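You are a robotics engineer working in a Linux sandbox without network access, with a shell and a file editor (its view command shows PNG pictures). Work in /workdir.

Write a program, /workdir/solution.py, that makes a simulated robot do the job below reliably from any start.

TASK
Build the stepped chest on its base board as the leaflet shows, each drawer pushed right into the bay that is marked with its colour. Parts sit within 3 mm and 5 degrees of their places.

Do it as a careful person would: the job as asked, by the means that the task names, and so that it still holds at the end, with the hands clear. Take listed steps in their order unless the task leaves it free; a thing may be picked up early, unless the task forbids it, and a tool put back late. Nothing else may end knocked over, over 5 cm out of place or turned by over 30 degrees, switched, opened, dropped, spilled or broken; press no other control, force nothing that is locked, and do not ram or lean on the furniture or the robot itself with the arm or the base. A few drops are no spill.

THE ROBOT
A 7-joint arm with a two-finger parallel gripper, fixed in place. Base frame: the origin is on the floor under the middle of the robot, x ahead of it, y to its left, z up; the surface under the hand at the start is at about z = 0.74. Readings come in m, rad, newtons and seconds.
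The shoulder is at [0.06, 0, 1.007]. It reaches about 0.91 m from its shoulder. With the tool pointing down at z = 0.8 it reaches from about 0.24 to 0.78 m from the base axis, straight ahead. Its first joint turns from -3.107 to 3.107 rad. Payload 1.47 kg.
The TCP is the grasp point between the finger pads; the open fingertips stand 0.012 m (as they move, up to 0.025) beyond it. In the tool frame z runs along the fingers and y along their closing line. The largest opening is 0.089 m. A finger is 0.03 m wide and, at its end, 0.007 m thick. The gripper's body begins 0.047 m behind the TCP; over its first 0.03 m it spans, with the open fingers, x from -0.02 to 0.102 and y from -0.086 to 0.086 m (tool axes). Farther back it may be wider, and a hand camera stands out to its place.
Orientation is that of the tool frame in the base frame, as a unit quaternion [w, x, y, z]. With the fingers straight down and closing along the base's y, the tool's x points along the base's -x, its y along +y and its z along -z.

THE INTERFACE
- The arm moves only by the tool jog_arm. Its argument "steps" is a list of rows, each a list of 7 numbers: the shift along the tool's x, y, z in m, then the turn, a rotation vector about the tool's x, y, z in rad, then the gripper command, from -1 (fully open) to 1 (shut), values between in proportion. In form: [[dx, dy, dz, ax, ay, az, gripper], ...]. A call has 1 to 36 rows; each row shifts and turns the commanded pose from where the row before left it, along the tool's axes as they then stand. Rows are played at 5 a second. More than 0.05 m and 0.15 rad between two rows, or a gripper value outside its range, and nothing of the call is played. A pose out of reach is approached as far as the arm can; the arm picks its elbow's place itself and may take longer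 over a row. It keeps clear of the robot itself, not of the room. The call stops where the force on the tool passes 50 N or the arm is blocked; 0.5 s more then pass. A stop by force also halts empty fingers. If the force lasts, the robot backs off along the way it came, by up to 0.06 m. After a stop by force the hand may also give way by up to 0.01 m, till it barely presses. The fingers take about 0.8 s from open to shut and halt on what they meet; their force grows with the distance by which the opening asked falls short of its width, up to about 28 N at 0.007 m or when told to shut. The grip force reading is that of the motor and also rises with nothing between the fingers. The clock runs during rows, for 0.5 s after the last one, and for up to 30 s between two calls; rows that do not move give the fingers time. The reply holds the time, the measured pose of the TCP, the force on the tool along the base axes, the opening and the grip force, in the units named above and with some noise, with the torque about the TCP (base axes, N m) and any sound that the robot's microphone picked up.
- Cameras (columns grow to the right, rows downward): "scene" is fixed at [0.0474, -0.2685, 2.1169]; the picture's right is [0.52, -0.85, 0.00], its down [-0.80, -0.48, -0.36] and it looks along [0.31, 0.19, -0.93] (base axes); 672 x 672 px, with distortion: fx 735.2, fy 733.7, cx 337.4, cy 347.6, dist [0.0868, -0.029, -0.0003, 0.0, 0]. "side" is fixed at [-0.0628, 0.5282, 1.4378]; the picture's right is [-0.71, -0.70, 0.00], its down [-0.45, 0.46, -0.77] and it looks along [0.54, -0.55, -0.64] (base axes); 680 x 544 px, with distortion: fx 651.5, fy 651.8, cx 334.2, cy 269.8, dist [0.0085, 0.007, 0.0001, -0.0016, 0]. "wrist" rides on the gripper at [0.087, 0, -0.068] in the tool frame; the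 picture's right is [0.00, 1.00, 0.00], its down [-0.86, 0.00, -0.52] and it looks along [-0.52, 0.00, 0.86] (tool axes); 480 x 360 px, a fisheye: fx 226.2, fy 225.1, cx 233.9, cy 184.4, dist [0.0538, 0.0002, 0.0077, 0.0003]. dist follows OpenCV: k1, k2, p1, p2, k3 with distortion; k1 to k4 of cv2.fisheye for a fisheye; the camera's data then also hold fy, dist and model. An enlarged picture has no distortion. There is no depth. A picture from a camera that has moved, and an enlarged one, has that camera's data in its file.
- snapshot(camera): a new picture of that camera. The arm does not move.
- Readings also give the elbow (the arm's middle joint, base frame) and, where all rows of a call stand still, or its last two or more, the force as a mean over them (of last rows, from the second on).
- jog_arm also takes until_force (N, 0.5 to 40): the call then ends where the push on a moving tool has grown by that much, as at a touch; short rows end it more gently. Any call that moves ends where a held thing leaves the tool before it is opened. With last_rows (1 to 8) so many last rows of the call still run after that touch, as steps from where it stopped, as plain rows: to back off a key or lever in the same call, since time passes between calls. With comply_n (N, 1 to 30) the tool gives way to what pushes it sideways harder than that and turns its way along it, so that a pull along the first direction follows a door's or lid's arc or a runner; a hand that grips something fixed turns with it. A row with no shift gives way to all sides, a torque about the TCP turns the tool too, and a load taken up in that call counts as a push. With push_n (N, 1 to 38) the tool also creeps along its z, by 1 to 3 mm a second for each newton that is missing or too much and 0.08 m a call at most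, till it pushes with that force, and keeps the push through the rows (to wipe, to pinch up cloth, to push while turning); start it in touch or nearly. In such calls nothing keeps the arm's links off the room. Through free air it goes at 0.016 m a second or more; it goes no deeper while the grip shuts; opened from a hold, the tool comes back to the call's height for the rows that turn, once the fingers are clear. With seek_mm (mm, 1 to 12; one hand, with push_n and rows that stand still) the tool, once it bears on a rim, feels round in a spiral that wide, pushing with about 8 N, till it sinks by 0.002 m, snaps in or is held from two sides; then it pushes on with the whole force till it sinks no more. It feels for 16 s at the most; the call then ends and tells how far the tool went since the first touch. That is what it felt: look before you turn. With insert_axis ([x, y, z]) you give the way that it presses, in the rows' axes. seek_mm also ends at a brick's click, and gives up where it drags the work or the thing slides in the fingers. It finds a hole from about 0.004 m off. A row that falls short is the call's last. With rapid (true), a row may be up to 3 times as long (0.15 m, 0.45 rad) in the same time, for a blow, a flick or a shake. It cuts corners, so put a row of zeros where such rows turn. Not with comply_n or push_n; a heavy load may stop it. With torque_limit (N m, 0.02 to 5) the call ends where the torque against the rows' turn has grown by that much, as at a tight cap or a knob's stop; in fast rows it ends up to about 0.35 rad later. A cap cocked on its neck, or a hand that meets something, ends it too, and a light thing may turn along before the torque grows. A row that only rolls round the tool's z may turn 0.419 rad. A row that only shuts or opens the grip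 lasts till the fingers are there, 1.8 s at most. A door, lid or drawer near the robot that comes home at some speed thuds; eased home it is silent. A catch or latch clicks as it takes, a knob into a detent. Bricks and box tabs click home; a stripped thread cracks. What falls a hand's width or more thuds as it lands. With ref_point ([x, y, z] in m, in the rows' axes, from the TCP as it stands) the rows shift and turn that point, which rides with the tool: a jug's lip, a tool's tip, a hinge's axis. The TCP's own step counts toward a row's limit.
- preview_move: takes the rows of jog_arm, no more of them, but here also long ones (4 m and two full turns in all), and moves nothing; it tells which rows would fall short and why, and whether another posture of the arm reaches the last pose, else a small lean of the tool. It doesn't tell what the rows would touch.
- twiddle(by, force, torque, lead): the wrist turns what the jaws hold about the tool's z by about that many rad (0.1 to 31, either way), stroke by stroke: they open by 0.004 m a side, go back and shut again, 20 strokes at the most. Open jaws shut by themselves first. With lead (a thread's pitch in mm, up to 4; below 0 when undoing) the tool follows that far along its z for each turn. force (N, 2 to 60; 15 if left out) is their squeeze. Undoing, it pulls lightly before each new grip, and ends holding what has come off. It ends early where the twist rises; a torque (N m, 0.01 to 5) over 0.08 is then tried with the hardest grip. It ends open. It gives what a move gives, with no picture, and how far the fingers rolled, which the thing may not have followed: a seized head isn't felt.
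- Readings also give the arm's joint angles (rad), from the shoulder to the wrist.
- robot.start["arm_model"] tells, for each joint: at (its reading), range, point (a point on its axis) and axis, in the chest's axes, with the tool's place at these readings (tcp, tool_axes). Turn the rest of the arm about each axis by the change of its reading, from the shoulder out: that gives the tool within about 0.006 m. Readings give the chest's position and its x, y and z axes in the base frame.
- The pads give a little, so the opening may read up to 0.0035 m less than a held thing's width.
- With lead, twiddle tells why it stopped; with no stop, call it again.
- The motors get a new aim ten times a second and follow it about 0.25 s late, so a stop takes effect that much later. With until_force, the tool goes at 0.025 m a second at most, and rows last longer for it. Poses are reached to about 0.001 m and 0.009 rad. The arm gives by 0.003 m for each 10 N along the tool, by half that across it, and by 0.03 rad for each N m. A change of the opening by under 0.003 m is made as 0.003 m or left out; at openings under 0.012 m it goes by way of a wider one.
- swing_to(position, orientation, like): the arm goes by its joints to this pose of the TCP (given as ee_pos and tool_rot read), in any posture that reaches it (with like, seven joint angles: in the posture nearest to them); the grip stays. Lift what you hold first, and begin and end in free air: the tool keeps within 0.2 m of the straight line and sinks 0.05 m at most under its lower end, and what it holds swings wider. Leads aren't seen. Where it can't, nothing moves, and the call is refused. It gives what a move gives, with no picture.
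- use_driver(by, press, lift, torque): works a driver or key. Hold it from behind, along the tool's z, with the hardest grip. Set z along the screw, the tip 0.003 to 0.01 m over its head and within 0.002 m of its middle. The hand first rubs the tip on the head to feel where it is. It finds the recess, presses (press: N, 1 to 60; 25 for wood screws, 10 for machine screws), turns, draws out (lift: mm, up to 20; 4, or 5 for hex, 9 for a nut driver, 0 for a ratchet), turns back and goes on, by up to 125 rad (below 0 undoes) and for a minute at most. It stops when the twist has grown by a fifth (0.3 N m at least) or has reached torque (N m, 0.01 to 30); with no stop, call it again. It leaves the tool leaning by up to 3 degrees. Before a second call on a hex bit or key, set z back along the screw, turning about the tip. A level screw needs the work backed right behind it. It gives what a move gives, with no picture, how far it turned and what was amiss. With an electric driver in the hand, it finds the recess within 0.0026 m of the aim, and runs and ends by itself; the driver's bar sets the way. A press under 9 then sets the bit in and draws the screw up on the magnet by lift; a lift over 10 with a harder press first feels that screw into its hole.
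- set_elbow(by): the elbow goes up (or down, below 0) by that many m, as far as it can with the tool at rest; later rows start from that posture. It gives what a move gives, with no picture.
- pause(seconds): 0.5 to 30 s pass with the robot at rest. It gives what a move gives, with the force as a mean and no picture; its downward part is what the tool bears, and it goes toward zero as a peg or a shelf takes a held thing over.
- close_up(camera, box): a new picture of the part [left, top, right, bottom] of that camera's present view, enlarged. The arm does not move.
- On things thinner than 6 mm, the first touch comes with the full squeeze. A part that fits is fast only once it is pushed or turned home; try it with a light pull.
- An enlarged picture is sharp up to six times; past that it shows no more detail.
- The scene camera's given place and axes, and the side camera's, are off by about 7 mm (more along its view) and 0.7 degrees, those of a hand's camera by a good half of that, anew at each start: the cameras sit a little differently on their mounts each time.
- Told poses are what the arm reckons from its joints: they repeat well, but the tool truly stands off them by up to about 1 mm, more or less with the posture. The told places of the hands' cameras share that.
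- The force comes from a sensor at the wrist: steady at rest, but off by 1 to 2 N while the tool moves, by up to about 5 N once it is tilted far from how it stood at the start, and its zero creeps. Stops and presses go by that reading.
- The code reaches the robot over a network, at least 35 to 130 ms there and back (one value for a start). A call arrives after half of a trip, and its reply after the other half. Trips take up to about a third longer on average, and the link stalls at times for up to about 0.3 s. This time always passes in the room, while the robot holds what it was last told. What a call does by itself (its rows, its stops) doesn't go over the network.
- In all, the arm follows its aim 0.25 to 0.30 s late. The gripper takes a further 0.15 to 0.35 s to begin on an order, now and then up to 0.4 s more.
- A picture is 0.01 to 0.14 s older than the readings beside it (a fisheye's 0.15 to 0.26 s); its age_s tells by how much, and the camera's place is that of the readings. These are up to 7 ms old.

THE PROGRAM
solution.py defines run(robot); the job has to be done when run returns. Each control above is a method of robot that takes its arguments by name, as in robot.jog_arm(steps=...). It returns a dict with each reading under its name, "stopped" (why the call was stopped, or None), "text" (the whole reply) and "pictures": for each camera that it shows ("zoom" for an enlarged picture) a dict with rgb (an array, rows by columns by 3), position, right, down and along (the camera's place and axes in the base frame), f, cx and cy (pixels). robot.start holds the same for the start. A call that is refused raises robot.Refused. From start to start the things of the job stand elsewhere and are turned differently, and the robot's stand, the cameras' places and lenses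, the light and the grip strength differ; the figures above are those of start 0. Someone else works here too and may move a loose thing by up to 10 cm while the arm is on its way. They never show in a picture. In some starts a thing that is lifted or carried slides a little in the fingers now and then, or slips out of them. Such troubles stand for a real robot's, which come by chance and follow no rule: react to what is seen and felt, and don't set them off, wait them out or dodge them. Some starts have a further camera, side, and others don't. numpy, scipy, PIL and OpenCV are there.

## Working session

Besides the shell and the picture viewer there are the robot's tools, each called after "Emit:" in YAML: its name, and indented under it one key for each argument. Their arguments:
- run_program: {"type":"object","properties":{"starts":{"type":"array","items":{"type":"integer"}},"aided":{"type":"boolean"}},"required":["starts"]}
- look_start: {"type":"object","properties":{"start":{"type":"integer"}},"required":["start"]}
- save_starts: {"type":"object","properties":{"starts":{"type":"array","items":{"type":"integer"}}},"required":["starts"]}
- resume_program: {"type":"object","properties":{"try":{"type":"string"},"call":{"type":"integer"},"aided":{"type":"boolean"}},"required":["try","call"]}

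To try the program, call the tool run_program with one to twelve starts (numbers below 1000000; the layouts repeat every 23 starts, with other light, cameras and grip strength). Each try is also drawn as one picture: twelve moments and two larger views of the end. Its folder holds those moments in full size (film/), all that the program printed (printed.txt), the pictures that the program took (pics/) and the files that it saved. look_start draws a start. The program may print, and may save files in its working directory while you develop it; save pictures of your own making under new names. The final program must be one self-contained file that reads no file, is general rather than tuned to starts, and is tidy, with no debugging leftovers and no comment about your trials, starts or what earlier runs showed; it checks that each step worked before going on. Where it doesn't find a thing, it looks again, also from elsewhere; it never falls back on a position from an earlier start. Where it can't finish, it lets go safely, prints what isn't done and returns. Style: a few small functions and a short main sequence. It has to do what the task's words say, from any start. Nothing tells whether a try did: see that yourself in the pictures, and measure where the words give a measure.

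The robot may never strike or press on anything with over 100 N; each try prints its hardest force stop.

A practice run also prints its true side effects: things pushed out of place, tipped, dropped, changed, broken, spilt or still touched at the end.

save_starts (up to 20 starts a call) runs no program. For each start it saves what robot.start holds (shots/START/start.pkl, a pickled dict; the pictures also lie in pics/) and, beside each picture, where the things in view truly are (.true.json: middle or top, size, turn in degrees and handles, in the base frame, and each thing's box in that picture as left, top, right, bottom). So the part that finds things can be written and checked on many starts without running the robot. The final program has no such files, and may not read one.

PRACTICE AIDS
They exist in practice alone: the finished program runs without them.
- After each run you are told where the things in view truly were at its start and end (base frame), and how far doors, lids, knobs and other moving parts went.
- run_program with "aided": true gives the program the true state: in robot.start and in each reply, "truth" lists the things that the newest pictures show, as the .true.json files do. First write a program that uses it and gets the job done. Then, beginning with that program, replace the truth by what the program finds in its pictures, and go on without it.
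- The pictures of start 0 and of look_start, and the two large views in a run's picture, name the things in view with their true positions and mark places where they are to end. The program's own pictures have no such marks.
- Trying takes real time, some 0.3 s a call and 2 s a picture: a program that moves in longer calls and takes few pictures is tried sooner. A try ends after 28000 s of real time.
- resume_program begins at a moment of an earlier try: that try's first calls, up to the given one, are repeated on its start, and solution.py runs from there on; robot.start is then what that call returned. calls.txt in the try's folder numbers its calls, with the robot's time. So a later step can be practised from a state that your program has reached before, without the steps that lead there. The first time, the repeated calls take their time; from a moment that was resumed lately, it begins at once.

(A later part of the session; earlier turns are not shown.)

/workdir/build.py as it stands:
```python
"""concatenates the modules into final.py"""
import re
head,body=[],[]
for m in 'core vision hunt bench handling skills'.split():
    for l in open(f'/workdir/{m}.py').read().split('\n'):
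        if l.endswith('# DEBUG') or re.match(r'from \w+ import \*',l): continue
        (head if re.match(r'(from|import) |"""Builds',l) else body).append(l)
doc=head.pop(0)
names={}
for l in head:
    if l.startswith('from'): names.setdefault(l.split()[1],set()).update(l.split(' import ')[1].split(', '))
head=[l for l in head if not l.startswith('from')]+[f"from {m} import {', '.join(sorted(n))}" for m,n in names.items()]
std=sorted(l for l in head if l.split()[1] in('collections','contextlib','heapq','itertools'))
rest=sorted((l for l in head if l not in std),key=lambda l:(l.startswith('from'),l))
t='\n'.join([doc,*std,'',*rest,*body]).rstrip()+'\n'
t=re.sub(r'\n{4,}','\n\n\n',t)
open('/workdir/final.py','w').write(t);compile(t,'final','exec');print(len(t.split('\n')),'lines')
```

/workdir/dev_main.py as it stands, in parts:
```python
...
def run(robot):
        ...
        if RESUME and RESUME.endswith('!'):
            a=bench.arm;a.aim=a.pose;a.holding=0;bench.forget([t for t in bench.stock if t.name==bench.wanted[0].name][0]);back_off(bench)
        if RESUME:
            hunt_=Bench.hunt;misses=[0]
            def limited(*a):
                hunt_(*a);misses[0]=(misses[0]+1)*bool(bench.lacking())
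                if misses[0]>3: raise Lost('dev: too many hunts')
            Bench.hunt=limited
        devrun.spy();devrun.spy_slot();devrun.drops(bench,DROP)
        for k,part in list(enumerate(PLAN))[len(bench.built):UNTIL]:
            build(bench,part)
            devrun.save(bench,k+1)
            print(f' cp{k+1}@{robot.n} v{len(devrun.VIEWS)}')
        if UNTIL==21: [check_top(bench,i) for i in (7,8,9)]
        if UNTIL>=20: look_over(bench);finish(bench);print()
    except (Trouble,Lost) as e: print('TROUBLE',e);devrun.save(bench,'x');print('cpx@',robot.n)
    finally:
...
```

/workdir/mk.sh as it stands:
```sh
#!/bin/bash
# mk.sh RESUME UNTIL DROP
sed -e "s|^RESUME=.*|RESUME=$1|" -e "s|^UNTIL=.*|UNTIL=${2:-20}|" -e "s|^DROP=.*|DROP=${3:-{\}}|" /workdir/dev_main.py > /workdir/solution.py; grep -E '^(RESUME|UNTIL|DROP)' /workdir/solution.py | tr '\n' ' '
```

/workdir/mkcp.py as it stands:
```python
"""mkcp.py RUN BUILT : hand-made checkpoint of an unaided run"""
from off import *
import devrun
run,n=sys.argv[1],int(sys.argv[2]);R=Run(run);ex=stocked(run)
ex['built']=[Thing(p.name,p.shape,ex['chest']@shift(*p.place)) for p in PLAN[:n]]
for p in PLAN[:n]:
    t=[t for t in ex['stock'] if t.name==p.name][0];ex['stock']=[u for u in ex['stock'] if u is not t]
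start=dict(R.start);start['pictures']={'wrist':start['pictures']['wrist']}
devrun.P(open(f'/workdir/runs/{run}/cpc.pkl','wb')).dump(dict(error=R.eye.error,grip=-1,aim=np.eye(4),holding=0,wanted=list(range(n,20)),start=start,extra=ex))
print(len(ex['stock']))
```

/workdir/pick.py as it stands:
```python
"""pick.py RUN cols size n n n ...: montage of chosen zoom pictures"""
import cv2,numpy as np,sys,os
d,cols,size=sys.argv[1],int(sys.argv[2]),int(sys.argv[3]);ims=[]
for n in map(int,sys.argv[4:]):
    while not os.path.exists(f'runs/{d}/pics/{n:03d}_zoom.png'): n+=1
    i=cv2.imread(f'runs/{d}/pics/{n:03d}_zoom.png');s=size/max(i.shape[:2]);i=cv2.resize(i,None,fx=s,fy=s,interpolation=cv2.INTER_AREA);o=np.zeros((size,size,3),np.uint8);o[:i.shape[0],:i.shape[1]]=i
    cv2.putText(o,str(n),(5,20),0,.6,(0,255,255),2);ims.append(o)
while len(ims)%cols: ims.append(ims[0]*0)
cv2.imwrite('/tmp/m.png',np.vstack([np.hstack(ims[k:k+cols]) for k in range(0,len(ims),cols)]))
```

```bash
cd /workdir; sed -n 81,96p runs/090_start94/calls.txt | tr '\n' ';'; python3 mkcp.py 090_start94 0; cp final.py cand_091.py; ./mk.sh "'090_start94/cpc!'" 4; sed -i 's/^UNTIL=.*/UNTIL=4;devrun.CAP[0]=1200/; s/misses\[0\]>3/misses[0]>22/' solution.py
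```

```text
81 119.8 s close_up;82 121.0 s jog_arm;83 123.0 s jog_arm;84 125.0 s jog_arm;85 127.0 s jog_arm;86 127.3 s preview_move;87 128.5 s jog_arm;88 130.3 s jog_arm;89 132.3 s jog_arm;90 133.9 s jog_arm;91 137.5 s swing_to;92 138.7 s jog_arm;93 138.8 s close_up;94 140.2 s swing_to;95 141.4 s jog_arm;96 141.5 s close_up;20
RESUME='090_start94/cpc!' UNTIL=4 DROP={} 
```

Emit:
resume_program:
  try: "090_start94"
  call: 89

```text
start 94: the program ran to its end; ended at 1572 s after 766 calls; force stops 0; side effects: none; picture: runs/092_start94/film.png
truly, at the start (base frame, m): tall end upright middle [0.667, 0.249, 0.819], turned -71.0 degrees; tall inner upright middle [0.701, 0.153, 0.819], turned -71.0 degrees; medium upright middle [0.651, 0.294, 0.797], turned -71.0 degrees; short upright middle [0.683, 0.202, 0.775], turned -71.0 degrees; tall back panel middle [0.621, -0.237, 0.807], turned -85.0 degrees; medium back panel middle [0.615, -0.168, 0.787], turned -85.0 degrees; short back panel middle [0.628, -0.307, 0.775], turned -85.0 degrees; wide top board middle [0.323, 0.389, 0.764], turned -90.0 degrees; narrow top board middle [0.323, 0.285, 0.764], turned -90.0 degrees; narrow top board middle [0.324, 0.192, 0.764], turned -90.0 degrees; crest strip middle [0.634, -0.377, 0.77], turned -85.0 degrees; blue chest drawer middle [0.498, -0.231, 0.758], turned -109.0 degrees; shelf board middle [0.438, 0.476, 0.763], turned -65.0 degrees; blue chest drawer middle [0.355, -0.119, 0.758], turned -124.0 degrees; shelf board middle [0.474, 0.399, 0.763], turned -65.0 degrees; blue chest drawer middle [0.363, -0.325, 0.758], turned 57.0 degrees
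truly, at the end (base frame, m): tall end upright middle [0.515, 0.155, 0.819], turned -90.0 degrees; tall inner upright middle [0.515, 0.096, 0.819], turned -90.0 degrees; medium upright middle [0.649, 0.298, 0.797], turned -71.0 degrees; short upright middle [0.683, 0.202, 0.775], turned -71.0 degrees; tall back panel middle [0.621, -0.237, 0.807], turned -85.0 degrees; medium back panel middle [0.615, -0.168, 0.787], turned -85.0 degrees; short back panel middle [0.628, -0.307, 0.775], turned -85.0 degrees; wide top board middle [0.323, 0.389, 0.764], turned -90.0 degrees; narrow top board middle [0.323, 0.285, 0.764], turned -90.0 degrees; narrow top board middle [0.324, 0.192, 0.764], turned -90.0 degrees; crest strip middle [0.634, -0.377, 0.77], turned -85.0 degrees; blue chest drawer middle [0.498, -0.231, 0.758], turned -109.0 degrees; shelf board middle [0.438, 0.476, 0.763], turned -65.0 degrees; blue chest drawer middle [0.355, -0.119, 0.758], turned -124.0 degrees; shelf board middle [0.474, 0.399, 0.763], turned -65.0 degrees; blue chest drawer middle [0.363, -0.325, 0.758], turned 57.0 degrees
built 2 | tall inner upright: it slipped out of the fingers @562  | tall inner upright: it slipped out of the fingers @652  ['TROUBLE dev: too many hunts'] cpu 445
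```

```bash
cd /workdir; cp cand_091.py solution.py; sed -E 's/(hunt[0-9]+ 0\.[0-5][0-9] )+/.. /g' runs/092_start94/dbg.txt | cut -c1-2600
```

```text
gone medium upright exam 0.34 0.38 0.36 0.34 0.34 0.34 0.34 0.27 [-223.  135.   34.] [-0.01, 0.05, -1.0] hunt0 0.86 exam 0.64 0.42 0.42 0.58 0.58 0.31 0.63 0.30 [-214.  138.   66.] [0.54, 0.01, 0.84] .. exam 0.21 0.18 0.18 0.21 0.23 0.32 0.22 0.22 [-186.  149.   61.] [0.13, -0.01, 0.99] exam 0.34 0.41 0.36 0.35 0.37 0.33 0.34 0.26 [-224.  134.   33.] [-0.02, 0.03, -1.0] hunt1 0.87 exam 0.70 0.40 0.40 0.69 0.59 0.35 0.71 0.27 [-214.  138.   66.] [0.54, 0.01, 0.84] .. exam 0.20 0.18 0.18 0.24 0.24 0.31 0.23 0.23 [-186.  149.   60.] [0.11, -0.02, 0.99] exam 0.34 0.43 0.38 0.37 0.35 0.31 0.36 0.32 [-223.  135.   33.] [-0.0, 0.03, -1.0] hunt2 0.87 exam 0.67 0.41 0.42 0.64 0.63 0.32 0.64 0.31 [-214.  139.   66.] [0.54, 0.0, 0.84] .. exam 0.19 0.18 0.18 0.26 0.24 0.26 0.24 0.23 [-179.  152.   58.] [0.02, 0.02, 1.0] exam 0.33 0.43 0.35 0.33 0.34 0.32 0.34 0.24 [-224.  135.   34.] [-0.01, 0.04, -1.0] follow 0.41 [  3.7 -11.1] follow 0.41 [-11.4  31.3] follow 0.31 [-18.6  51.6] follow 0.36 [ 15.5 -44.4] hunt3 0.77 exam 0.69 0.45 0.41 0.69 0.60 0.34 0.71 0.33 [-214.  139.   66.] [0.54, 0.0, 0.84] .. exam 0.23 0.19 0.19 0.24 0.18 0.27 0.23 0.23 [-185.  150.   61.] [0.11, -0.01, 0.99] exam 0.33 0.37 0.39 0.33 0.35 0.33 0.36 0.25 [-224.  135.   39.] [0.04, -0.0, -1.0] .. hunt6 0.71 exam 0.74 0.40 0.44 0.70 0.62 0.31 0.73 0.30 [-214.  139.   67.] [0.54, 0.0, 0.84] .. hunt17 0.89 exam 0.73 0.41 0.43 0.71 0.62 0.35 0.73 0.31 [-214.  139.   66.] [0.54, 0.0, 0.84] .. 
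  restage w9 lean 0.57 0.01 to [-85.   0.  61.] [0. 0. 1.] @513 tall end  0.83 tip 3 c11h20 held 0.93 held 0.85 left 3.0 exam 0.84 0.63 0.56 0.66 0.84 0.27 0.84 0.21 [-86.  -0.  61.] [-0.0, 0.0, 1.0]  cp1@551 v84
tall inne 0.74 c42h20long Trouble with the tall inner upright: it slipped out of the fingers.

!! tall inner upright: it slipped out of the fingers @562 w0.0 [-28.   6. 181.] hunt18 0.79 exam 0.74 0.34 0.39 0.61 0.74 0.51 0.74 0.68 [54. -9.  7.] [-1.0, 0.0, 0.05] hunt18 0.73 exam 0.66 0.29 0.42 0.54 0.66 0.58 0.66 0.66 [33.  1.  7.] [-1.0, 0.02, 0.02] hunt19 0.74 exam 0.83 0.34 0.38 0.71 0.83 0.53 0.83 0.83 [53. -9.  7.] [-1.0, 0.0, 0.05] .. 
  restage w30 lean 0.40 1.13 to [-26.   0.  61.] [0. 0. 1.] @640 tall inne 0.69 tip 25 c5h0 Trouble with the tall inner upright: it slipped out of the fingers.

!! tall inner upright: it slipped out of the fingers @652 w21.5 [-44.  -0. 189.] hunt20 0.86 exam 0.80 0.54 0.28 0.34 0.79 -0.61 0.79 0.35 [-56.  -1.  64.] [0.42, 0.01, 0.91] .. 
  restage w9 lean 0.88 0.79 to [-26.   0.  61.] [0. 0. 1.] @685 tall inne 0.80 no way 1 -6.5 c5h40 held 0.79 SLID 0.94 g2.0 [-0.2 -0.3  0.6  9.9 14.8  5. ] room -1.1 held 0.88 left 2.5 exam 0.83 0.56 0.44 0.46 0.66 0.30 0.84 0.18 [-27.   0.  61.] [-0.0, 0.0, 1.0]  cp2@721 v115
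.. TROUBLE dev: too many hunts
cpx@ 766
cpu 445
```

```bash
cd /workdir; head -1 runs/092_start94/calls.txt; tail -1 runs/092_start94/calls.txt; sed -n 806,812p runs/092_start94/calls.txt | tr '\n' ';'; grep -E '^72[0-3] ' runs/092_start94/trace.txt | cut -c1-80; ./mk.sh "'092_start94/cp2'" 4; sed -i 's/^UNTIL=.*/UNTIL=4;devrun.CAP[0]=330/; s/misses\[0\]>3/misses[0]>3/; s/^        devrun.spy();/        bench.last_seen=[t for t in bench.homes if t.name=="medium upright"][0].pose[:3,3];import bench as B_;B_.FAMILIAR=0.65\n        devrun.spy();/' solution.py; grep -c B_ solution.py
```

```text
1 1.1 s jog_arm
855 1571.7 s close_up
806 1488.2 s jog_arm;807 1488.3 s close_up;808 1492.6 s swing_to;809 1493.8 s jog_arm;810 1493.9 s close_up;811 1502.3 s swing_to;812 1503.6 s jog_arm;720 jog_arm look_around/travel/dropping p[ 421.6   79.6 1070. ] q1.70 -0.92 -0.9
722 swing_to travel/cross/swing p[ 482.4   91.  1069.9] q0.21 -0.32 0.01 2.12 -0
723 jog_arm look_around/travel/dropping p[ 482.4   90.6 1070. ] q0.21 -0.33 0.00
RESUME='092_start94/cp2' UNTIL=4 DROP={} 1
```

Emit:
resume_program:
  try: "092_start94"
  call: 810

```text
start 94: the program ran to its end; ended at 2088 s after 330 calls; force stops 0; side effects: chest upright is still touched; picture: runs/093_start94/film.png
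truly, at the start (base frame, m): tall end upright middle [0.667, 0.249, 0.819], turned -71.0 degrees; tall inner upright middle [0.701, 0.153, 0.819], turned -71.0 degrees; medium upright middle [0.651, 0.294, 0.797], turned -71.0 degrees; short upright middle [0.683, 0.202, 0.775], turned -71.0 degrees; tall back panel middle [0.621, -0.237, 0.807], turned -85.0 degrees; medium back panel middle [0.615, -0.168, 0.787], turned -85.0 degrees; short back panel middle [0.628, -0.307, 0.775], turned -85.0 degrees; wide top board middle [0.323, 0.389, 0.764], turned -90.0 degrees; narrow top board middle [0.323, 0.285, 0.764], turned -90.0 degrees; narrow top board middle [0.324, 0.192, 0.764], turned -90.0 degrees; crest strip middle [0.634, -0.377, 0.77], turned -85.0 degrees; blue chest drawer middle [0.498, -0.231, 0.758], turned -109.0 degrees; shelf board middle [0.438, 0.476, 0.763], turned -65.0 degrees; blue chest drawer middle [0.355, -0.119, 0.758], turned -124.0 degrees; shelf board middle [0.474, 0.399, 0.763], turned -65.0 degrees; blue chest drawer middle [0.363, -0.325, 0.758], turned 57.0 degrees
truly, at the end (base frame, m): tall end upright middle [0.516, 0.156, 0.819], turned -90.0 degrees; tall inner upright middle [0.514, 0.019, 0.766], turned 94.0 degrees; medium upright middle [0.514, -0.017, 0.821], turned -90.0 degrees; short upright middle [0.684, 0.2, 0.775], turned -70.0 degrees; tall back panel middle [0.621, -0.237, 0.807], turned -85.0 degrees; medium back panel middle [0.615, -0.168, 0.787], turned -85.0 degrees; short back panel middle [0.628, -0.307, 0.775], turned -85.0 degrees; wide top board middle [0.323, 0.389, 0.764], turned -90.0 degrees; narrow top board middle [0.323, 0.285, 0.764], turned -90.0 degrees; narrow top board middle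 [0.324, 0.192, 0.764], turned -90.0 degrees; crest strip middle [0.634, -0.377, 0.77], turned -85.0 degrees; blue chest drawer middle [0.498, -0.231, 0.758], turned -109.0 degrees; shelf board middle [0.438, 0.476, 0.763], turned -65.0 degrees; blue chest drawer middle [0.355, -0.119, 0.758], turned -124.0 degrees; shelf board middle [0.474, 0.399, 0.763], turned -65.0 degrees; blue chest drawer middle [0.363, -0.325, 0.758], turned 57.0 degrees
built 2 | medium upright: it did not go in @153  | medium upright: it did not go in @255  ['TROUBLE dev: cap'] cpu 297
```

```bash
cd /workdir; cp cand_091.py solution.py; cut -c1-420 runs/093_start94/dbg.txt | head -4; grep -m8 -E 'lift' runs/093_start94/trace.txt | cut -c1-150; python3 pick.py 093_start94 4 330 $(ls runs/093_start94/pics | grep zoom.png | sed 's/_.*//' | sort -n | awk 'NR==1||NR==6||NR==12||NR==18')
```

```text
follow 0.55 [-0.8  2.2] follow 0.38 [  9.3 -26.3] follow 0.42 [-11.   30.7] follow 0.32 [ 26.1 -73.5] hunt0 0.60 exam 0.39 0.45 0.31 0.32 0.32 0.66 0.45 0.24 [-228.  134.   40.] [0.1, -0.01, 0.99] medium up 0.86 straighten 0.10 c20h60 held 0.83 held 0.91 left 25.7 [0. 1. 1.] held 0.85 held 0.88 left 25.8 [0. 0. 1.] held 0.89 held 0.85 left 24.4 [-0.  0.  1.] held 0.82 held 0.85 left 24.9 [0. 0. 0.] held 0.88 held 0.8

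!! medium upright: it did not go in @153 w9.0 [ 28.   1. 111.] held 0.84 c23h0long held 0.85 room -1.0 held 0.88 left 24.0 [-0.  0.  0.] held 0.91 SLID 0.95 g1.0 [ 0.4 -0.7  0.7  0.8 -3.8 -1.3] room -1.8 held 0.91 left 24.7 [-0.  0.  1.] held 0.93 room -1.1 held 0.94 left 24.7 [-0.  1.  0.] held 0.95 room -2.1 held 0.92 left 24.6 [-0.  0.  0.] held 0.93 room -1.6 held 0.95 left 24.8 [-1.  0.  0.] held 0.90 room -1.7 

53 jog_arm fit_upright/take/lift_out p[649.2 294.6 845.2] q-0.04 0.98 0.87 1.22 -0.72 1.26 -2.68 w9.0 F[-0.3  1.1  0.1]   
54 jog_arm lift_out/lift/dropping p[649.4 294.  880.1] q-0.05 0.95 0.92 1.17 -0.73 1.34 -2.69 w9.0 F[ 0.1  0.5 -0.6]   
```

View /tmp/m.png

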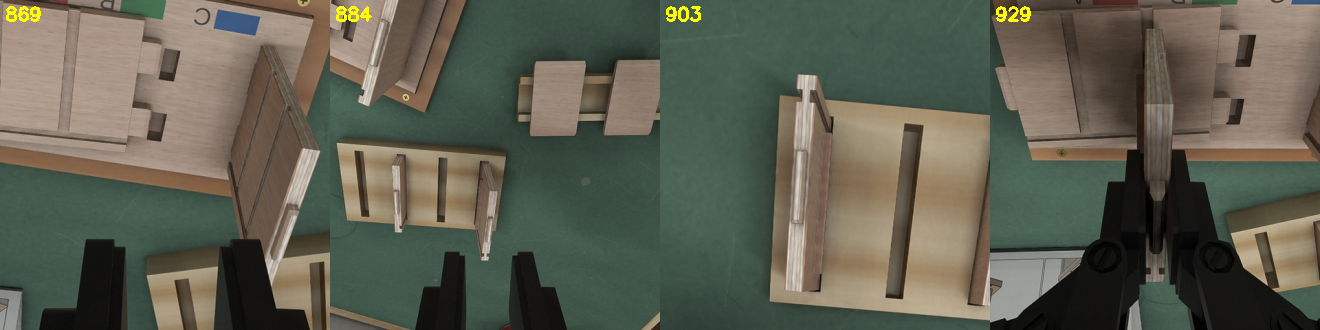

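```bash
cd /workdir; python3 build.py; cmp final.py cand_091.py && cp final.py solution.py && cp final.py fallback_094.py; grep -c 'DEBUG\|devrun' solution.py
```

```text
2117 lines
0
```

Emit:
run_program:
  starts: [95,96,97,98,99,100,101,102,103,104,105,106]

```text
start 95: the program ran to its end; ended at 1347 s after 727 calls; force stops 0; side effects: none; picture: runs/094_start95/film.png
truly, at the start (base frame, m): tall end upright middle [0.764, 0.299, 0.819], turned -55.0 degrees; tall inner upright middle [0.823, 0.216, 0.819], turned -55.0 degrees; medium upright middle [0.736, 0.338, 0.797], turned -55.0 degrees; short upright middle [0.793, 0.258, 0.775], turned -55.0 degrees; tall back panel middle [0.673, -0.248, 0.807], turned -94.0 degrees; medium back panel middle [0.678, -0.178, 0.787], turned -94.0 degrees; short back panel middle [0.669, -0.318, 0.775], turned -94.0 degrees; wide top board middle [0.394, 0.438, 0.764], turned -91.0 degrees; narrow top board middle [0.393, 0.335, 0.764], turned -91.0 degrees; narrow top board middle [0.391, 0.242, 0.764], turned -91.0 degrees; crest strip middle [0.664, -0.388, 0.77], turned -94.0 degrees; blue chest drawer middle [0.559, -0.197, 0.758], turned -91.0 degrees; shelf board middle [0.564, 0.478, 0.763], turned -77.0 degrees; blue chest drawer middle [0.436, -0.123, 0.758], turned 84.0 degrees; shelf board middle [0.584, 0.395, 0.763], turned -77.0 degrees; blue chest drawer middle [0.399, -0.358, 0.758], turned -72.0 degrees
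truly, at the end (base frame, m): tall end upright middle [0.566, 0.156, 0.819], turned -90.0 degrees; tall inner upright middle [0.566, 0.097, 0.819], turned -90.0 degrees; medium upright middle [0.566, 0.04, 0.797], turned -90.0 degrees; short upright middle [0.566, -0.015, 0.775], turned -90.0 degrees; tall back panel middle [0.603, 0.128, 0.821], turned -90.0 degrees; medium back panel middle [0.603, 0.07, 0.799], turned -90.0 degrees; short back panel middle [0.603, 0.013, 0.777], turned -91.0 degrees; wide top board middle [0.566, 0.127, 0.888], turned -90.0 degrees; narrow top board middle [0.566, 0.008, 0.8], turned -90.0 degrees; narrow top board middle [0.566, 0.065, 0.844], turned -91.0 degrees; crest strip middle [0.594, 0.127, 0.9], turned -90.0 degrees; blue chest drawer middle [0.555, 0.127, 0.776], turned -90.0 degrees; shelf board middle [0.56, 0.127, 0.843], turned -90.0 degrees; blue chest drawer middle [0.555, 0.127, 0.864], turned -90.0 degrees; shelf board middle [0.561, 0.07, 0.799], turned -90.0 degrees; blue chest drawer middle [0.555, 0.127, 0.82], turned -90.0 degrees

start 96: the program ran to its end; ended at 1647 s after 949 calls; force stops 0; side effects: none; picture: runs/094_start96/film.png
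truly, at the start (base frame, m): tall end upright middle [0.724, 0.332, 0.819], turned -102.0 degrees; tall inner upright middle [0.704, 0.232, 0.819], turned -102.0 degrees; medium upright middle [0.734, 0.379, 0.797], turned -102.0 degrees; short upright middle [0.714, 0.283, 0.775], turned -102.0 degrees; tall back panel middle [0.668, -0.298, 0.807], turned -90.0 degrees; medium back panel middle [0.669, -0.228, 0.787], turned -90.0 degrees; short back panel middle [0.668, -0.368, 0.775], turned -90.0 degrees; wide top board middle [0.373, 0.389, 0.764], turned -81.0 degrees; narrow top board middle [0.389, 0.287, 0.764], turned -81.0 degrees; narrow top board middle [0.403, 0.195, 0.764], turned -81.0 degrees; crest strip middle [0.668, -0.438, 0.77], turned -90.0 degrees; blue chest drawer middle [0.549, -0.27, 0.758], turned -78.0 degrees; shelf board middle [0.582, 0.393, 0.763], turned -106.0 degrees; blue chest drawer middle [0.412, -0.121, 0.758], turned -75.0 degrees; shelf board middle [0.558, 0.312, 0.763], turned -106.0 degrees; blue chest drawer middle [0.434, -0.404, 0.758], turned -73.0 degrees
truly, at the end (base frame, m): tall end upright middle [0.566, 0.106, 0.819], turned -90.0 degrees; tall inner upright middle [0.566, 0.047, 0.819], turned -90.0 degrees; medium upright middle [0.566, -0.01, 0.797], turned -90.0 degrees; short upright middle [0.565, -0.065, 0.775], turned -90.0 degrees; tall back panel middle [0.603, 0.078, 0.821], turned -90.0 degrees; medium back panel middle [0.603, 0.021, 0.799], turned -90.0 degrees; short back panel middle [0.603, -0.036, 0.777], turned -90.0 degrees; wide top board middle [0.566, 0.078, 0.888], turned -90.0 degrees; narrow top board middle [0.566, 0.015, 0.844], turned -90.0 degrees; narrow top board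 middle [0.566, -0.042, 0.8], turned -90.0 degrees; crest strip middle [0.594, 0.078, 0.9], turned -90.0 degrees; blue chest drawer middle [0.555, 0.077, 0.82], turned -90.0 degrees; shelf board middle [0.561, 0.02, 0.799], turned -90.0 degrees; blue chest drawer middle [0.555, 0.078, 0.776], turned -90.0 degrees; shelf board middle [0.561, 0.077, 0.799], turned -90.0 degrees; blue chest drawer middle [0.555, 0.077, 0.864], turned -90.0 degrees
Trouble with the wide top board: it slipped out of the fingers.
Trouble with the shelf board: it slipped out of the fingers.
Trouble with the middle bay drawer: it is not where it was.

start 97: the program ran to its end; ended at 1663 s after 925 calls; force stops 0; side effects: none; picture: runs/094_start97/film.png
truly, at the start (base frame, m): tall end upright middle [0.662, 0.192, 0.819], turned -61.0 degrees; tall inner upright middle [0.712, 0.103, 0.819], turned -61.0 degrees; medium upright middle [0.639, 0.234, 0.797], turned -61.0 degrees; short upright middle [0.687, 0.148, 0.775], turned -61.0 degrees; tall back panel middle [0.604, -0.389, 0.807], turned -89.0 degrees; medium back panel middle [0.603, -0.319, 0.787], turned -89.0 degrees; short back panel middle [0.605, -0.459, 0.775], turned -89.0 degrees; wide top board middle [0.374, 0.235, 0.764], turned -100.0 degrees; narrow top board middle [0.357, 0.133, 0.764], turned -100.0 degrees; narrow top board middle [0.342, 0.042, 0.764], turned -100.0 degrees; crest strip middle [0.605, -0.529, 0.77], turned -89.0 degrees; blue chest drawer middle [0.489, -0.367, 0.758], turned -105.0 degrees; shelf board middle [0.481, 0.332, 0.763], turned -78.0 degrees; blue chest drawer middle [0.355, -0.236, 0.758], turned 173.0 degrees; shelf board middle [0.498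, 0.249, 0.763], turned -78.0 degrees; blue chest drawer middle [0.376, -0.477, 0.758], turned 16.0 degrees
truly, at the end (base frame, m): tall end upright middle [0.516, 0.006, 0.819], turned -90.0 degrees; tall inner upright middle [0.516, -0.053, 0.819], turned -90.0 degrees; medium upright middle [0.516, -0.11, 0.797], turned -90.0 degrees; short upright middle [0.516, -0.165, 0.775], turned -90.0 degrees; tall back panel middle [0.553, -0.022, 0.821], turned -90.0 degrees; medium back panel middle [0.553, -0.079, 0.799], turned -90.0 degrees; short back panel middle [0.553, -0.137, 0.777], turned 90.0 degrees; wide top board middle [0.516, -0.022, 0.888], turned -90.0 degrees; narrow top board middle [0.516, -0.142, 0.8], turned -90.0 degrees; narrow top board middle [0.516, -0.085, 0.844], turned -91.0 degrees; crest strip middle [0.544, -0.022, 0.9], turned -90.0 degrees; blue chest drawer middle [0.504, -0.023, 0.82], turned -90.0 degrees; shelf board middle [0.511, -0.022, 0.843], turned -90.0 degrees; blue chest drawer middle [0.505, -0.022, 0.864], turned -90.0 degrees; shelf board middle [0.512, -0.08, 0.799], turned -90.0 degrees; blue chest drawer middle [0.505, -0.022, 0.776], turned -90.0 degrees
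Trouble with the shelf board: it slipped out of the fingers.
Trouble with the middle bay drawer: it slipped out of the fingers.

start 98: the program ran to its end; ended at 2386 s after 1311 calls; force stops 0; side effects: none; picture: runs/094_start98/film.png
truly, at the start (base frame, m): tall end upright middle [0.665, 0.326, 0.819], turned -88.0 degrees; tall inner upright middle [0.669, 0.224, 0.819], turned -88.0 degrees; medium upright middle [0.663, 0.374, 0.797], turned -88.0 degrees; short upright middle [0.667, 0.276, 0.775], turned -88.0 degrees; tall back panel middle [0.656, -0.316, 0.807], turned -94.0 degrees; medium back panel middle [0.661, -0.246, 0.787], turned -94.0 degrees; short back panel middle [0.651, -0.386, 0.775], turned -94.0 degrees; wide top board middle [0.408, 0.421, 0.764], turned -88.0 degrees; narrow top board middle [0.411, 0.317, 0.764], turned -88.0 degrees; narrow top board middle [0.415, 0.225, 0.764], turned -88.0 degrees; crest strip middle [0.647, -0.456, 0.77], turned -94.0 degrees; blue chest drawer middle [0.541, -0.318, 0.758], turned -90.0 degrees; shelf board middle [0.518, 0.378, 0.763], turned -80.0 degrees; blue chest drawer middle [0.411, -0.175, 0.758], turned 135.0 degrees; shelf board middle [0.533, 0.294, 0.763], turned -80.0 degrees; blue chest drawer middle [0.445, -0.474, 0.758], turned 18.0 degrees
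truly, at the end (base frame, m): tall end upright middle [0.566, 0.056, 0.819], turned -90.0 degrees; tall inner upright middle [0.566, -0.003, 0.819], turned -90.0 degrees; medium upright middle [0.566, -0.06, 0.797], turned -90.0 degrees; short upright middle [0.565, -0.115, 0.775], turned -90.0 degrees; tall back panel middle [0.603, 0.028, 0.821], turned -90.0 degrees; medium back panel middle [0.603, -0.03, 0.799], turned -90.0 degrees; short back panel middle [0.603, -0.087, 0.777], turned 90.0 degrees; wide top board middle [0.566, 0.028, 0.888], turned -90.0 degrees; narrow top board middle [0.566, -0.035, 0.844], turned -90.0 degrees; narrow top board middle [0.565, -0.092, 0.8], turned -90.0 degrees; crest strip middle [0.594, 0.028, 0.9], turned -90.0 degrees; blue chest drawer middle [0.555, 0.028, 0.776], turned -90.0 degrees; shelf board middle [0.562, 0.028, 0.843], turned -90.0 degrees; blue chest drawer middle [0.555, 0.028, 0.864], turned -90.0 degrees; shelf board middle [0.561, 0.027, 0.799], turned -90.0 degrees; blue chest drawer middle [0.555, 0.028, 0.82], turned -90.0 degrees
Trouble with the medium upright: it slipped out of the fingers.
Trouble with the medium upright: it slipped out of the fingers.
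Trouble with the medium upright: it did not go in.
Trouble with the medium back panel: it slipped out of the fingers.
Trouble with the short back panel: it slipped out of the fingers.

start 99: the program ran to its end; ended at 1432 s after 809 calls; force stops 0; side effects: none; picture: runs/094_start99/film.png
truly, at the start (base frame, m): tall end upright middle [0.759, 0.162, 0.819], turned -80.0 degrees; tall inner upright middle [0.778, 0.062, 0.819], turned -80.0 degrees; medium upright middle [0.751, 0.209, 0.797], turned -80.0 degrees; short upright middle [0.768, 0.113, 0.775], turned -80.0 degrees; tall back panel middle [0.652, -0.364, 0.807], turned -94.0 degrees; medium back panel middle [0.657, -0.294, 0.787], turned -94.0 degrees; short back panel middle [0.648, -0.434, 0.775], turned -94.0 degrees; wide top board middle [0.389, 0.229, 0.764], turned -86.0 degrees; narrow top board middle [0.397, 0.126, 0.764], turned -86.0 degrees; narrow top board middle [0.403, 0.034, 0.764], turned -86.0 degrees; crest strip middle [0.643, -0.504, 0.77], turned -94.0 degrees; blue chest drawer middle [0.539, -0.386, 0.758], turned -85.0 degrees; shelf board middle [0.583, 0.288, 0.763], turned -75.0 degrees; blue chest drawer middle [0.43, -0.258, 0.758], turned -88.0 degrees; shelf board middle [0.605, 0.206, 0.763], turned -75.0 degrees; blue chest drawer middle [0.395, -0.493, 0.758], turned 158.0 degrees
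truly, at the end (base frame, m): tall end upright middle [0.566, 0.006, 0.819], turned -90.0 degrees; tall inner upright middle [0.566, -0.053, 0.819], turned -90.0 degrees; medium upright middle [0.566, -0.11, 0.797], turned -90.0 degrees; short upright middle [0.566, -0.166, 0.775], turned -90.0 degrees; tall back panel middle [0.603, -0.022, 0.821], turned -90.0 degrees; medium back panel middle [0.603, -0.08, 0.799], turned -90.0 degrees; short back panel middle [0.603, -0.137, 0.777], turned 90.0 degrees; wide top board middle [0.566, -0.023, 0.888], turned -90.0 degrees; narrow top board middle [0.566, -0.086, 0.844], turned -91.0 degrees; narrow top board middle [0.566, -0.142, 0.8], turned -90.0 degrees; crest strip middle [0.594, -0.022, 0.9], turned -90.0 degrees; blue chest drawer middle [0.555, -0.023, 0.776], turned -90.0 degrees; shelf board middle [0.562, -0.08, 0.799], turned -90.0 degrees; blue chest drawer middle [0.555, -0.023, 0.864], turned -90.0 degrees; shelf board middle [0.56, -0.023, 0.799], turned -90.0 degrees; blue chest drawer middle [0.555, -0.023, 0.82], turned -90.0 degrees
Trouble with the left bay drawer: it is not where it was.

start 100: the program ran to its end; ended at 1398 s after 769 calls; force stops 0; side effects: none; picture: runs/094_start100/film.png
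truly, at the start (base frame, m): tall end upright middle [0.692, 0.076, 0.819], turned -54.0 degrees; tall inner upright middle [0.751, -0.007, 0.819], turned -54.0 degrees; medium upright middle [0.664, 0.115, 0.797], turned -54.0 degrees; short upright middle [0.721, 0.035, 0.775], turned -54.0 degrees; tall back panel middle [0.658, -0.327, 0.807], turned -100.0 degrees; medium back panel middle [0.67, -0.258, 0.787], turned -100.0 degrees; short back panel middle [0.646, -0.396, 0.775], turned -100.0 degrees; wide top board middle [0.367, 0.189, 0.764], turned -102.0 degrees; narrow top board middle [0.346, 0.088, 0.764], turned -102.0 degrees; narrow top board middle [0.328, -0.003, 0.764], turned -102.0 degrees; crest strip middle [0.634, -0.465, 0.77], turned -100.0 degrees; blue chest drawer middle [0.523, -0.404, 0.758], turned -93.0 degrees; shelf board middle [0.509, 0.233, 0.763], turned -103.0 degrees; blue chest drawer middle [0.361, -0.304, 0.758], turned -80.0 degrees; shelf board middle [0.489, 0.15, 0.763], turned -103.0 degrees; blue chest drawer middle [0.371, -0.556, 0.758], turned 61.0 degrees
truly, at the end (base frame, m): tall end upright middle [0.516, -0.044, 0.819], turned -90.0 degrees; tall inner upright middle [0.516, -0.103, 0.819], turned -90.0 degrees; medium upright middle [0.516, -0.16, 0.797], turned -90.0 degrees; short upright middle [0.516, -0.216, 0.775], turned -90.0 degrees; tall back panel middle [0.553, -0.073, 0.821], turned -90.0 degrees; medium back panel middle [0.553, -0.13, 0.799], turned -90.0 degrees; short back panel middle [0.553, -0.187, 0.777], turned -90.0 degrees; wide top board middle [0.516, -0.073, 0.888], turned -90.0 degrees; narrow top board middle [0.516, -0.136, 0.844], turned -90.0 degrees; narrow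 top board middle [0.516, -0.193, 0.8], turned -90.0 degrees; crest strip middle [0.544, -0.072, 0.9], turned -90.0 degrees; blue chest drawer middle [0.505, -0.073, 0.82], turned -90.0 degrees; shelf board middle [0.512, -0.073, 0.843], turned -90.0 degrees; blue chest drawer middle [0.504, -0.073, 0.776], turned -90.0 degrees; shelf board middle [0.511, -0.073, 0.799], turned -90.0 degrees; blue chest drawer middle [0.505, -0.073, 0.864], turned -90.0 degrees

start 101: the program ran to its end; ended at 1436 s after 805 calls; force stops 0; side effects: none; picture: runs/094_start101/film.png
truly, at the start (base frame, m): tall end upright middle [0.718, 0.119, 0.819], turned -68.0 degrees; tall inner upright middle [0.756, 0.024, 0.819], turned -68.0 degrees; medium upright middle [0.7, 0.163, 0.797], turned -68.0 degrees; short upright middle [0.737, 0.072, 0.775], turned -68.0 degrees; tall back panel middle [0.6, -0.383, 0.807], turned -86.0 degrees; medium back panel middle [0.596, -0.314, 0.787], turned -86.0 degrees; short back panel middle [0.605, -0.453, 0.775], turned -86.0 degrees; wide top board middle [0.358, 0.309, 0.764], turned -93.0 degrees; narrow top board middle [0.353, 0.206, 0.764], turned -93.0 degrees; narrow top board middle [0.349, 0.113, 0.764], turned -93.0 degrees; crest strip middle [0.61, -0.523, 0.77], turned -86.0 degrees; blue chest drawer middle [0.492, -0.354, 0.758], turned -89.0 degrees; shelf board middle [0.477, 0.262, 0.763], turned -60.0 degrees; blue chest drawer middle [0.387, -0.235, 0.758], turned -101.0 degrees; shelf board middle [0.52, 0.189, 0.763], turned -60.0 degrees; blue chest drawer middle [0.41, -0.489, 0.758], turned -87.0 degrees
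truly, at the end (base frame, m): tall end upright middle [0.516, 0.006, 0.819], turned -90.0 degrees; tall inner upright middle [0.516, -0.053, 0.819], turned -90.0 degrees; medium upright middle [0.516, -0.11, 0.797], turned -90.0 degrees; short upright middle [0.515, -0.165, 0.775], turned -90.0 degrees; tall back panel middle [0.553, -0.022, 0.821], turned -90.0 degrees; medium back panel middle [0.553, -0.079, 0.799], turned -90.0 degrees; short back panel middle [0.553, -0.137, 0.777], turned -90.0 degrees; wide top board middle [0.516, -0.023, 0.888], turned -90.0 degrees; narrow top board middle [0.516, -0.142, 0.8], turned -90.0 degrees; narrow top board middle [0.516, -0.085, 0.844], turned -91.0 degrees; crest strip middle [0.545, -0.023, 0.9], turned -90.0 degrees; blue chest drawer middle [0.505, -0.023, 0.776], turned -90.0 degrees; shelf board middle [0.511, -0.022, 0.843], turned -90.0 degrees; blue chest drawer middle [0.505, -0.023, 0.82], turned -90.0 degrees; shelf board middle [0.511, -0.022, 0.799], turned -90.0 degrees; blue chest drawer middle [0.505, -0.022, 0.864], turned -90.0 degrees
Trouble with the left bay drawer: it is not where it was.

start 102: the program ran to its end; ended at 1259 s after 725 calls; force stops 0; side effects: none; picture: runs/094_start102/film.png
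truly, at the start (base frame, m): tall end upright middle [0.741, 0.358, 0.819], turned -110.0 degrees; tall inner upright middle [0.707, 0.262, 0.819], turned -110.0 degrees; medium upright middle [0.757, 0.404, 0.797], turned -110.0 degrees; short upright middle [0.725, 0.311, 0.775], turned -110.0 degrees; tall back panel middle [0.61, -0.2, 0.807], turned -90.0 degrees; medium back panel middle [0.61, -0.13, 0.787], turned -90.0 degrees; short back panel middle [0.61, -0.27, 0.775], turned -90.0 degrees; wide top board middle [0.378, 0.487, 0.764], turned -90.0 degrees; narrow top board middle [0.379, 0.384, 0.764], turned -90.0 degrees; narrow top board middle [0.379, 0.291, 0.764], turned -90.0 degrees; crest strip middle [0.61, -0.34, 0.77], turned -90.0 degrees; blue chest drawer middle [0.497, -0.213, 0.758], turned -99.0 degrees; shelf board middle [0.499, 0.487, 0.763], turned -90.0 degrees; blue chest drawer middle [0.342, 0.0, 0.758], turned 54.0 degrees; shelf board middle [0.499, 0.402, 0.763], turned -90.0 degrees; blue chest drawer middle [0.395, -0.346, 0.758], turned 79.0 degrees
truly, at the end (base frame, m): tall end upright middle [0.516, 0.156, 0.819], turned -90.0 degrees; tall inner upright middle [0.516, 0.097, 0.819], turned -90.0 degrees; medium upright middle [0.516, 0.04, 0.797], turned -90.0 degrees; short upright middle [0.515, -0.015, 0.775], turned -90.0 degrees; tall back panel middle [0.553, 0.127, 0.821], turned -90.0 degrees; medium back panel middle [0.553, 0.07, 0.799], turned -90.0 degrees; short back panel middle [0.552, 0.013, 0.777], turned -90.0 degrees; wide top board middle [0.516, 0.127, 0.888], turned -90.0 degrees; narrow top board middle [0.516, 0.065, 0.844], turned -91.0 degrees; narrow top board middle [0.515,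 0.007, 0.8], turned -90.0 degrees; crest strip middle [0.544, 0.127, 0.9], turned -90.0 degrees; blue chest drawer middle [0.505, 0.127, 0.82], turned -90.0 degrees; shelf board middle [0.511, 0.07, 0.799], turned -90.0 degrees; blue chest drawer middle [0.505, 0.127, 0.864], turned -90.0 degrees; shelf board middle [0.511, 0.127, 0.799], turned -89.0 degrees; blue chest drawer middle [0.505, 0.128, 0.776], turned -90.0 degrees

start 103: the program ran to its end; ended at 1292 s after 714 calls; force stops 0; side effects: none; picture: runs/094_start103/film.png
truly, at the start (base frame, m): tall end upright middle [0.669, 0.181, 0.819], turned -96.0 degrees; tall inner upright middle [0.658, 0.08, 0.819], turned -96.0 degrees; medium upright middle [0.674, 0.229, 0.797], turned -96.0 degrees; short upright middle [0.663, 0.132, 0.775], turned -96.0 degrees; tall back panel middle [0.632, -0.372, 0.807], turned -85.0 degrees; medium back panel middle [0.625, -0.302, 0.787], turned -85.0 degrees; short back panel middle [0.638, -0.442, 0.775], turned -85.0 degrees; wide top board middle [0.368, 0.327, 0.764], turned -98.0 degrees; narrow top board middle [0.354, 0.224, 0.764], turned -98.0 degrees; narrow top board middle [0.342, 0.132, 0.764], turned -98.0 degrees; crest strip middle [0.645, -0.511, 0.77], turned -85.0 degrees; blue chest drawer middle [0.531, -0.364, 0.758], turned -95.0 degrees; shelf board middle [0.479, 0.346, 0.763], turned -86.0 degrees; blue chest drawer middle [0.385, -0.284, 0.758], turned -68.0 degrees; shelf board middle [0.484, 0.262, 0.763], turned -86.0 degrees; blue chest drawer middle [0.354, -0.455, 0.758], turned -112.0 degrees
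truly, at the end (base frame, m): tall end upright middle [0.516, 0.006, 0.819], turned -90.0 degrees; tall inner upright middle [0.516, -0.053, 0.819], turned -90.0 degrees; medium upright middle [0.515, -0.11, 0.797], turned -90.0 degrees; short upright middle [0.515, -0.165, 0.775], turned -90.0 degrees; tall back panel middle [0.553, -0.022, 0.821], turned -90.0 degrees; medium back panel middle [0.553, -0.08, 0.799], turned -90.0 degrees; short back panel middle [0.553, -0.137, 0.777], turned 90.0 degrees; wide top board middle [0.515, -0.022, 0.888], turned -90.0 degrees; narrow top board middle [0.515, -0.142, 0.8], turned -90.0 degrees; narrow top board middle [0.515, -0.085, 0.844], turned -91.0 degrees; crest strip middle [0.543, -0.022, 0.9], turned -90.0 degrees; blue chest drawer middle [0.505, -0.022, 0.82], turned -90.0 degrees; shelf board middle [0.511, -0.079, 0.799], turned -90.0 degrees; blue chest drawer middle [0.505, -0.023, 0.776], turned -90.0 degrees; shelf board middle [0.511, -0.023, 0.799], turned -90.0 degrees; blue chest drawer middle [0.505, -0.023, 0.864], turned -90.0 degrees

start 104: the program ran to its end; ended at 1551 s after 870 calls; force stops 0; side effects: none; picture: runs/094_start104/film.png
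truly, at the start (base frame, m): tall end upright middle [0.64, 0.15, 0.819], turned -109.0 degrees; tall inner upright middle [0.606, 0.054, 0.819], turned -109.0 degrees; medium upright middle [0.656, 0.195, 0.797], turned -109.0 degrees; short upright middle [0.624, 0.103, 0.775], turned -109.0 degrees; tall back panel middle [0.611, -0.407, 0.807], turned -91.0 degrees; medium back panel middle [0.612, -0.337, 0.787], turned -91.0 degrees; short back panel middle [0.609, -0.477, 0.775], turned -91.0 degrees; wide top board middle [0.336, 0.274, 0.764], turned -93.0 degrees; narrow top board middle [0.331, 0.171, 0.764], turned -93.0 degrees; narrow top board middle [0.326, 0.078, 0.764], turned -93.0 degrees; crest strip middle [0.608, -0.547, 0.77], turned -91.0 degrees; blue chest drawer middle [0.513, -0.417, 0.758], turned -70.0 degrees; shelf board middle [0.456, 0.226, 0.763], turned -88.0 degrees; blue chest drawer middle [0.366, -0.3, 0.758], turned 90.0 degrees; shelf board middle [0.459, 0.141, 0.763], turned -88.0 degrees; blue chest drawer middle [0.375, -0.514, 0.758], turned -118.0 degrees
truly, at the end (base frame, m): tall end upright middle [0.516, -0.044, 0.819], turned -90.0 degrees; tall inner upright middle [0.516, -0.103, 0.819], turned -90.0 degrees; medium upright middle [0.516, -0.16, 0.797], turned -90.0 degrees; short upright middle [0.516, -0.215, 0.775], turned -90.0 degrees; tall back panel middle [0.553, -0.072, 0.821], turned -90.0 degrees; medium back panel middle [0.553, -0.13, 0.799], turned -90.0 degrees; short back panel middle [0.553, -0.186, 0.777], turned 90.0 degrees; wide top board middle [0.516, -0.073, 0.888], turned -90.0 degrees; narrow top board middle [0.516, -0.135, 0.844], turned -91.0 degrees; narrow top board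 middle [0.516, -0.192, 0.8], turned -90.0 degrees; crest strip middle [0.545, -0.072, 0.9], turned -90.0 degrees; blue chest drawer middle [0.505, -0.072, 0.82], turned -90.0 degrees; shelf board middle [0.511, -0.073, 0.843], turned -90.0 degrees; blue chest drawer middle [0.505, -0.072, 0.864], turned -90.0 degrees; shelf board middle [0.511, -0.073, 0.799], turned -90.0 degrees; blue chest drawer middle [0.505, -0.073, 0.776], turned -90.0 degrees
Trouble with the left bay drawer: it is not where it was.

start 105: the program ran to its end; ended at 1381 s after 774 calls; force stops 0; side effects: none; picture: runs/094_start105/film.png
truly, at the start (base frame, m): tall end upright middle [0.72, 0.221, 0.819], turned -74.0 degrees; tall inner upright middle [0.748, 0.123, 0.819], turned -74.0 degrees; medium upright middle [0.707, 0.267, 0.797], turned -74.0 degrees; short upright middle [0.734, 0.173, 0.775], turned -74.0 degrees; tall back panel middle [0.691, -0.315, 0.807], turned -86.0 degrees; medium back panel middle [0.686, -0.245, 0.787], turned -86.0 degrees; short back panel middle [0.696, -0.385, 0.775], turned -86.0 degrees; wide top board middle [0.41, 0.351, 0.764], turned -96.0 degrees; narrow top board middle [0.4, 0.248, 0.764], turned -96.0 degrees; narrow top board middle [0.39, 0.156, 0.764], turned -96.0 degrees; crest strip middle [0.701, -0.455, 0.77], turned -86.0 degrees; blue chest drawer middle [0.585, -0.311, 0.758], turned -81.0 degrees; shelf board middle [0.548, 0.331, 0.763], turned -93.0 degrees; blue chest drawer middle [0.421, -0.166, 0.758], turned -115.0 degrees; shelf board middle [0.544, 0.246, 0.763], turned -93.0 degrees; blue chest drawer middle [0.466, -0.427, 0.758], turned -76.0 degrees
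truly, at the end (base frame, m): tall end upright middle [0.566, 0.056, 0.819], turned -90.0 degrees; tall inner upright middle [0.566, -0.003, 0.819], turned -90.0 degrees; medium upright middle [0.566, -0.06, 0.797], turned -90.0 degrees; short upright middle [0.566, -0.115, 0.775], turned -90.0 degrees; tall back panel middle [0.603, 0.028, 0.821], turned 90.0 degrees; medium back panel middle [0.603, -0.029, 0.799], turned -89.0 degrees; short back panel middle [0.603, -0.087, 0.777], turned 90.0 degrees; wide top board middle [0.566, 0.028, 0.888], turned -90.0 degrees; narrow top board middle [0.565, -0.092, 0.8], turned -90.0 degrees; narrow top board middle [0.566, -0.035, 0.844], turned -90.0 degrees; crest strip middle [0.594, 0.028, 0.9], turned -90.0 degrees; blue chest drawer middle [0.555, 0.027, 0.776], turned -90.0 degrees; shelf board middle [0.561, -0.029, 0.799], turned -90.0 degrees; blue chest drawer middle [0.555, 0.028, 0.82], turned -90.0 degrees; shelf board middle [0.561, 0.028, 0.799], turned -90.0 degrees; blue chest drawer middle [0.555, 0.027, 0.864], turned -90.0 degrees

start 106: the program ran to its end; ended at 1297 s after 718 calls; force stops 0; side effects: none; picture: runs/094_start106/film.png
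truly, at the start (base frame, m): tall end upright middle [0.75, 0.221, 0.819], turned -119.0 degrees; tall inner upright middle [0.701, 0.131, 0.819], turned -119.0 degrees; medium upright middle [0.773, 0.263, 0.797], turned -119.0 degrees; short upright middle [0.726, 0.177, 0.775], turned -119.0 degrees; tall back panel middle [0.619, -0.278, 0.807], turned -87.0 degrees; medium back panel middle [0.615, -0.208, 0.787], turned -87.0 degrees; short back panel middle [0.624, -0.348, 0.775], turned -87.0 degrees; wide top board middle [0.354, 0.432, 0.764], turned -96.0 degrees; narrow top board middle [0.343, 0.329, 0.764], turned -96.0 degrees; narrow top board middle [0.333, 0.237, 0.764], turned -96.0 degrees; crest strip middle [0.628, -0.417, 0.77], turned -87.0 degrees; blue chest drawer middle [0.489, -0.291, 0.758], turned -98.0 degrees; shelf board middle [0.525, 0.398, 0.763], turned -75.0 degrees; blue chest drawer middle [0.381, -0.185, 0.758], turned -75.0 degrees; shelf board middle [0.548, 0.316, 0.763], turned -75.0 degrees; blue chest drawer middle [0.381, -0.411, 0.758], turned -61.0 degrees
truly, at the end (base frame, m): tall end upright middle [0.516, 0.105, 0.819], turned -90.0 degrees; tall inner upright middle [0.516, 0.046, 0.819], turned -90.0 degrees; medium upright middle [0.516, -0.011, 0.797], turned -90.0 degrees; short upright middle [0.516, -0.066, 0.775], turned -90.0 degrees; tall back panel middle [0.553, 0.077, 0.821], turned -90.0 degrees; medium back panel middle [0.553, 0.02, 0.799], turned -90.0 degrees; short back panel middle [0.553, -0.038, 0.777], turned -90.0 degrees; wide top board middle [0.516, 0.077, 0.888], turned -90.0 degrees; narrow top board middle [0.516, 0.014, 0.844], turned -90.0 degrees; narrow top board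 middle [0.516, -0.043, 0.8], turned -90.0 degrees; crest strip middle [0.545, 0.077, 0.9], turned -90.0 degrees; blue chest drawer middle [0.505, 0.077, 0.82], turned -90.0 degrees; shelf board middle [0.511, 0.02, 0.799], turned -90.0 degrees; blue chest drawer middle [0.505, 0.077, 0.864], turned -90.0 degrees; shelf board middle [0.512, 0.077, 0.799], turned -90.0 degrees; blue chest drawer middle [0.505, 0.077, 0.776], turned -90.0 degrees
```

```bash
cd /workdir; cat fronts.py; python3 fronts.py $(for k in 95 96 97 98 99 100 101 102 103 104 105 106; do echo 094_start$k; done)
```

```text
import glob,cv2,numpy as np,re,sys
ims=[]
for d in sys.argv[1:]:
    f=sorted(glob.glob(f'runs/{d}/pics/*zoom.png'),key=lambda s:int(re.findall(r'(\d+)_zoom',s)[0]))[-1]
    i=cv2.resize(cv2.rotate(cv2.imread(f),cv2.ROTATE_180),(480,480))[20:380].copy(); cv2.putText(i,d,(5,20),0,.6,(255,255,255),2); ims.append(i)
while len(ims)%3: ims.append(ims[0]*0)
cv2.imwrite('/tmp/m.png',np.vstack([np.hstack(ims[k:k+3]) for k in range(0,len(ims),3)]))
```

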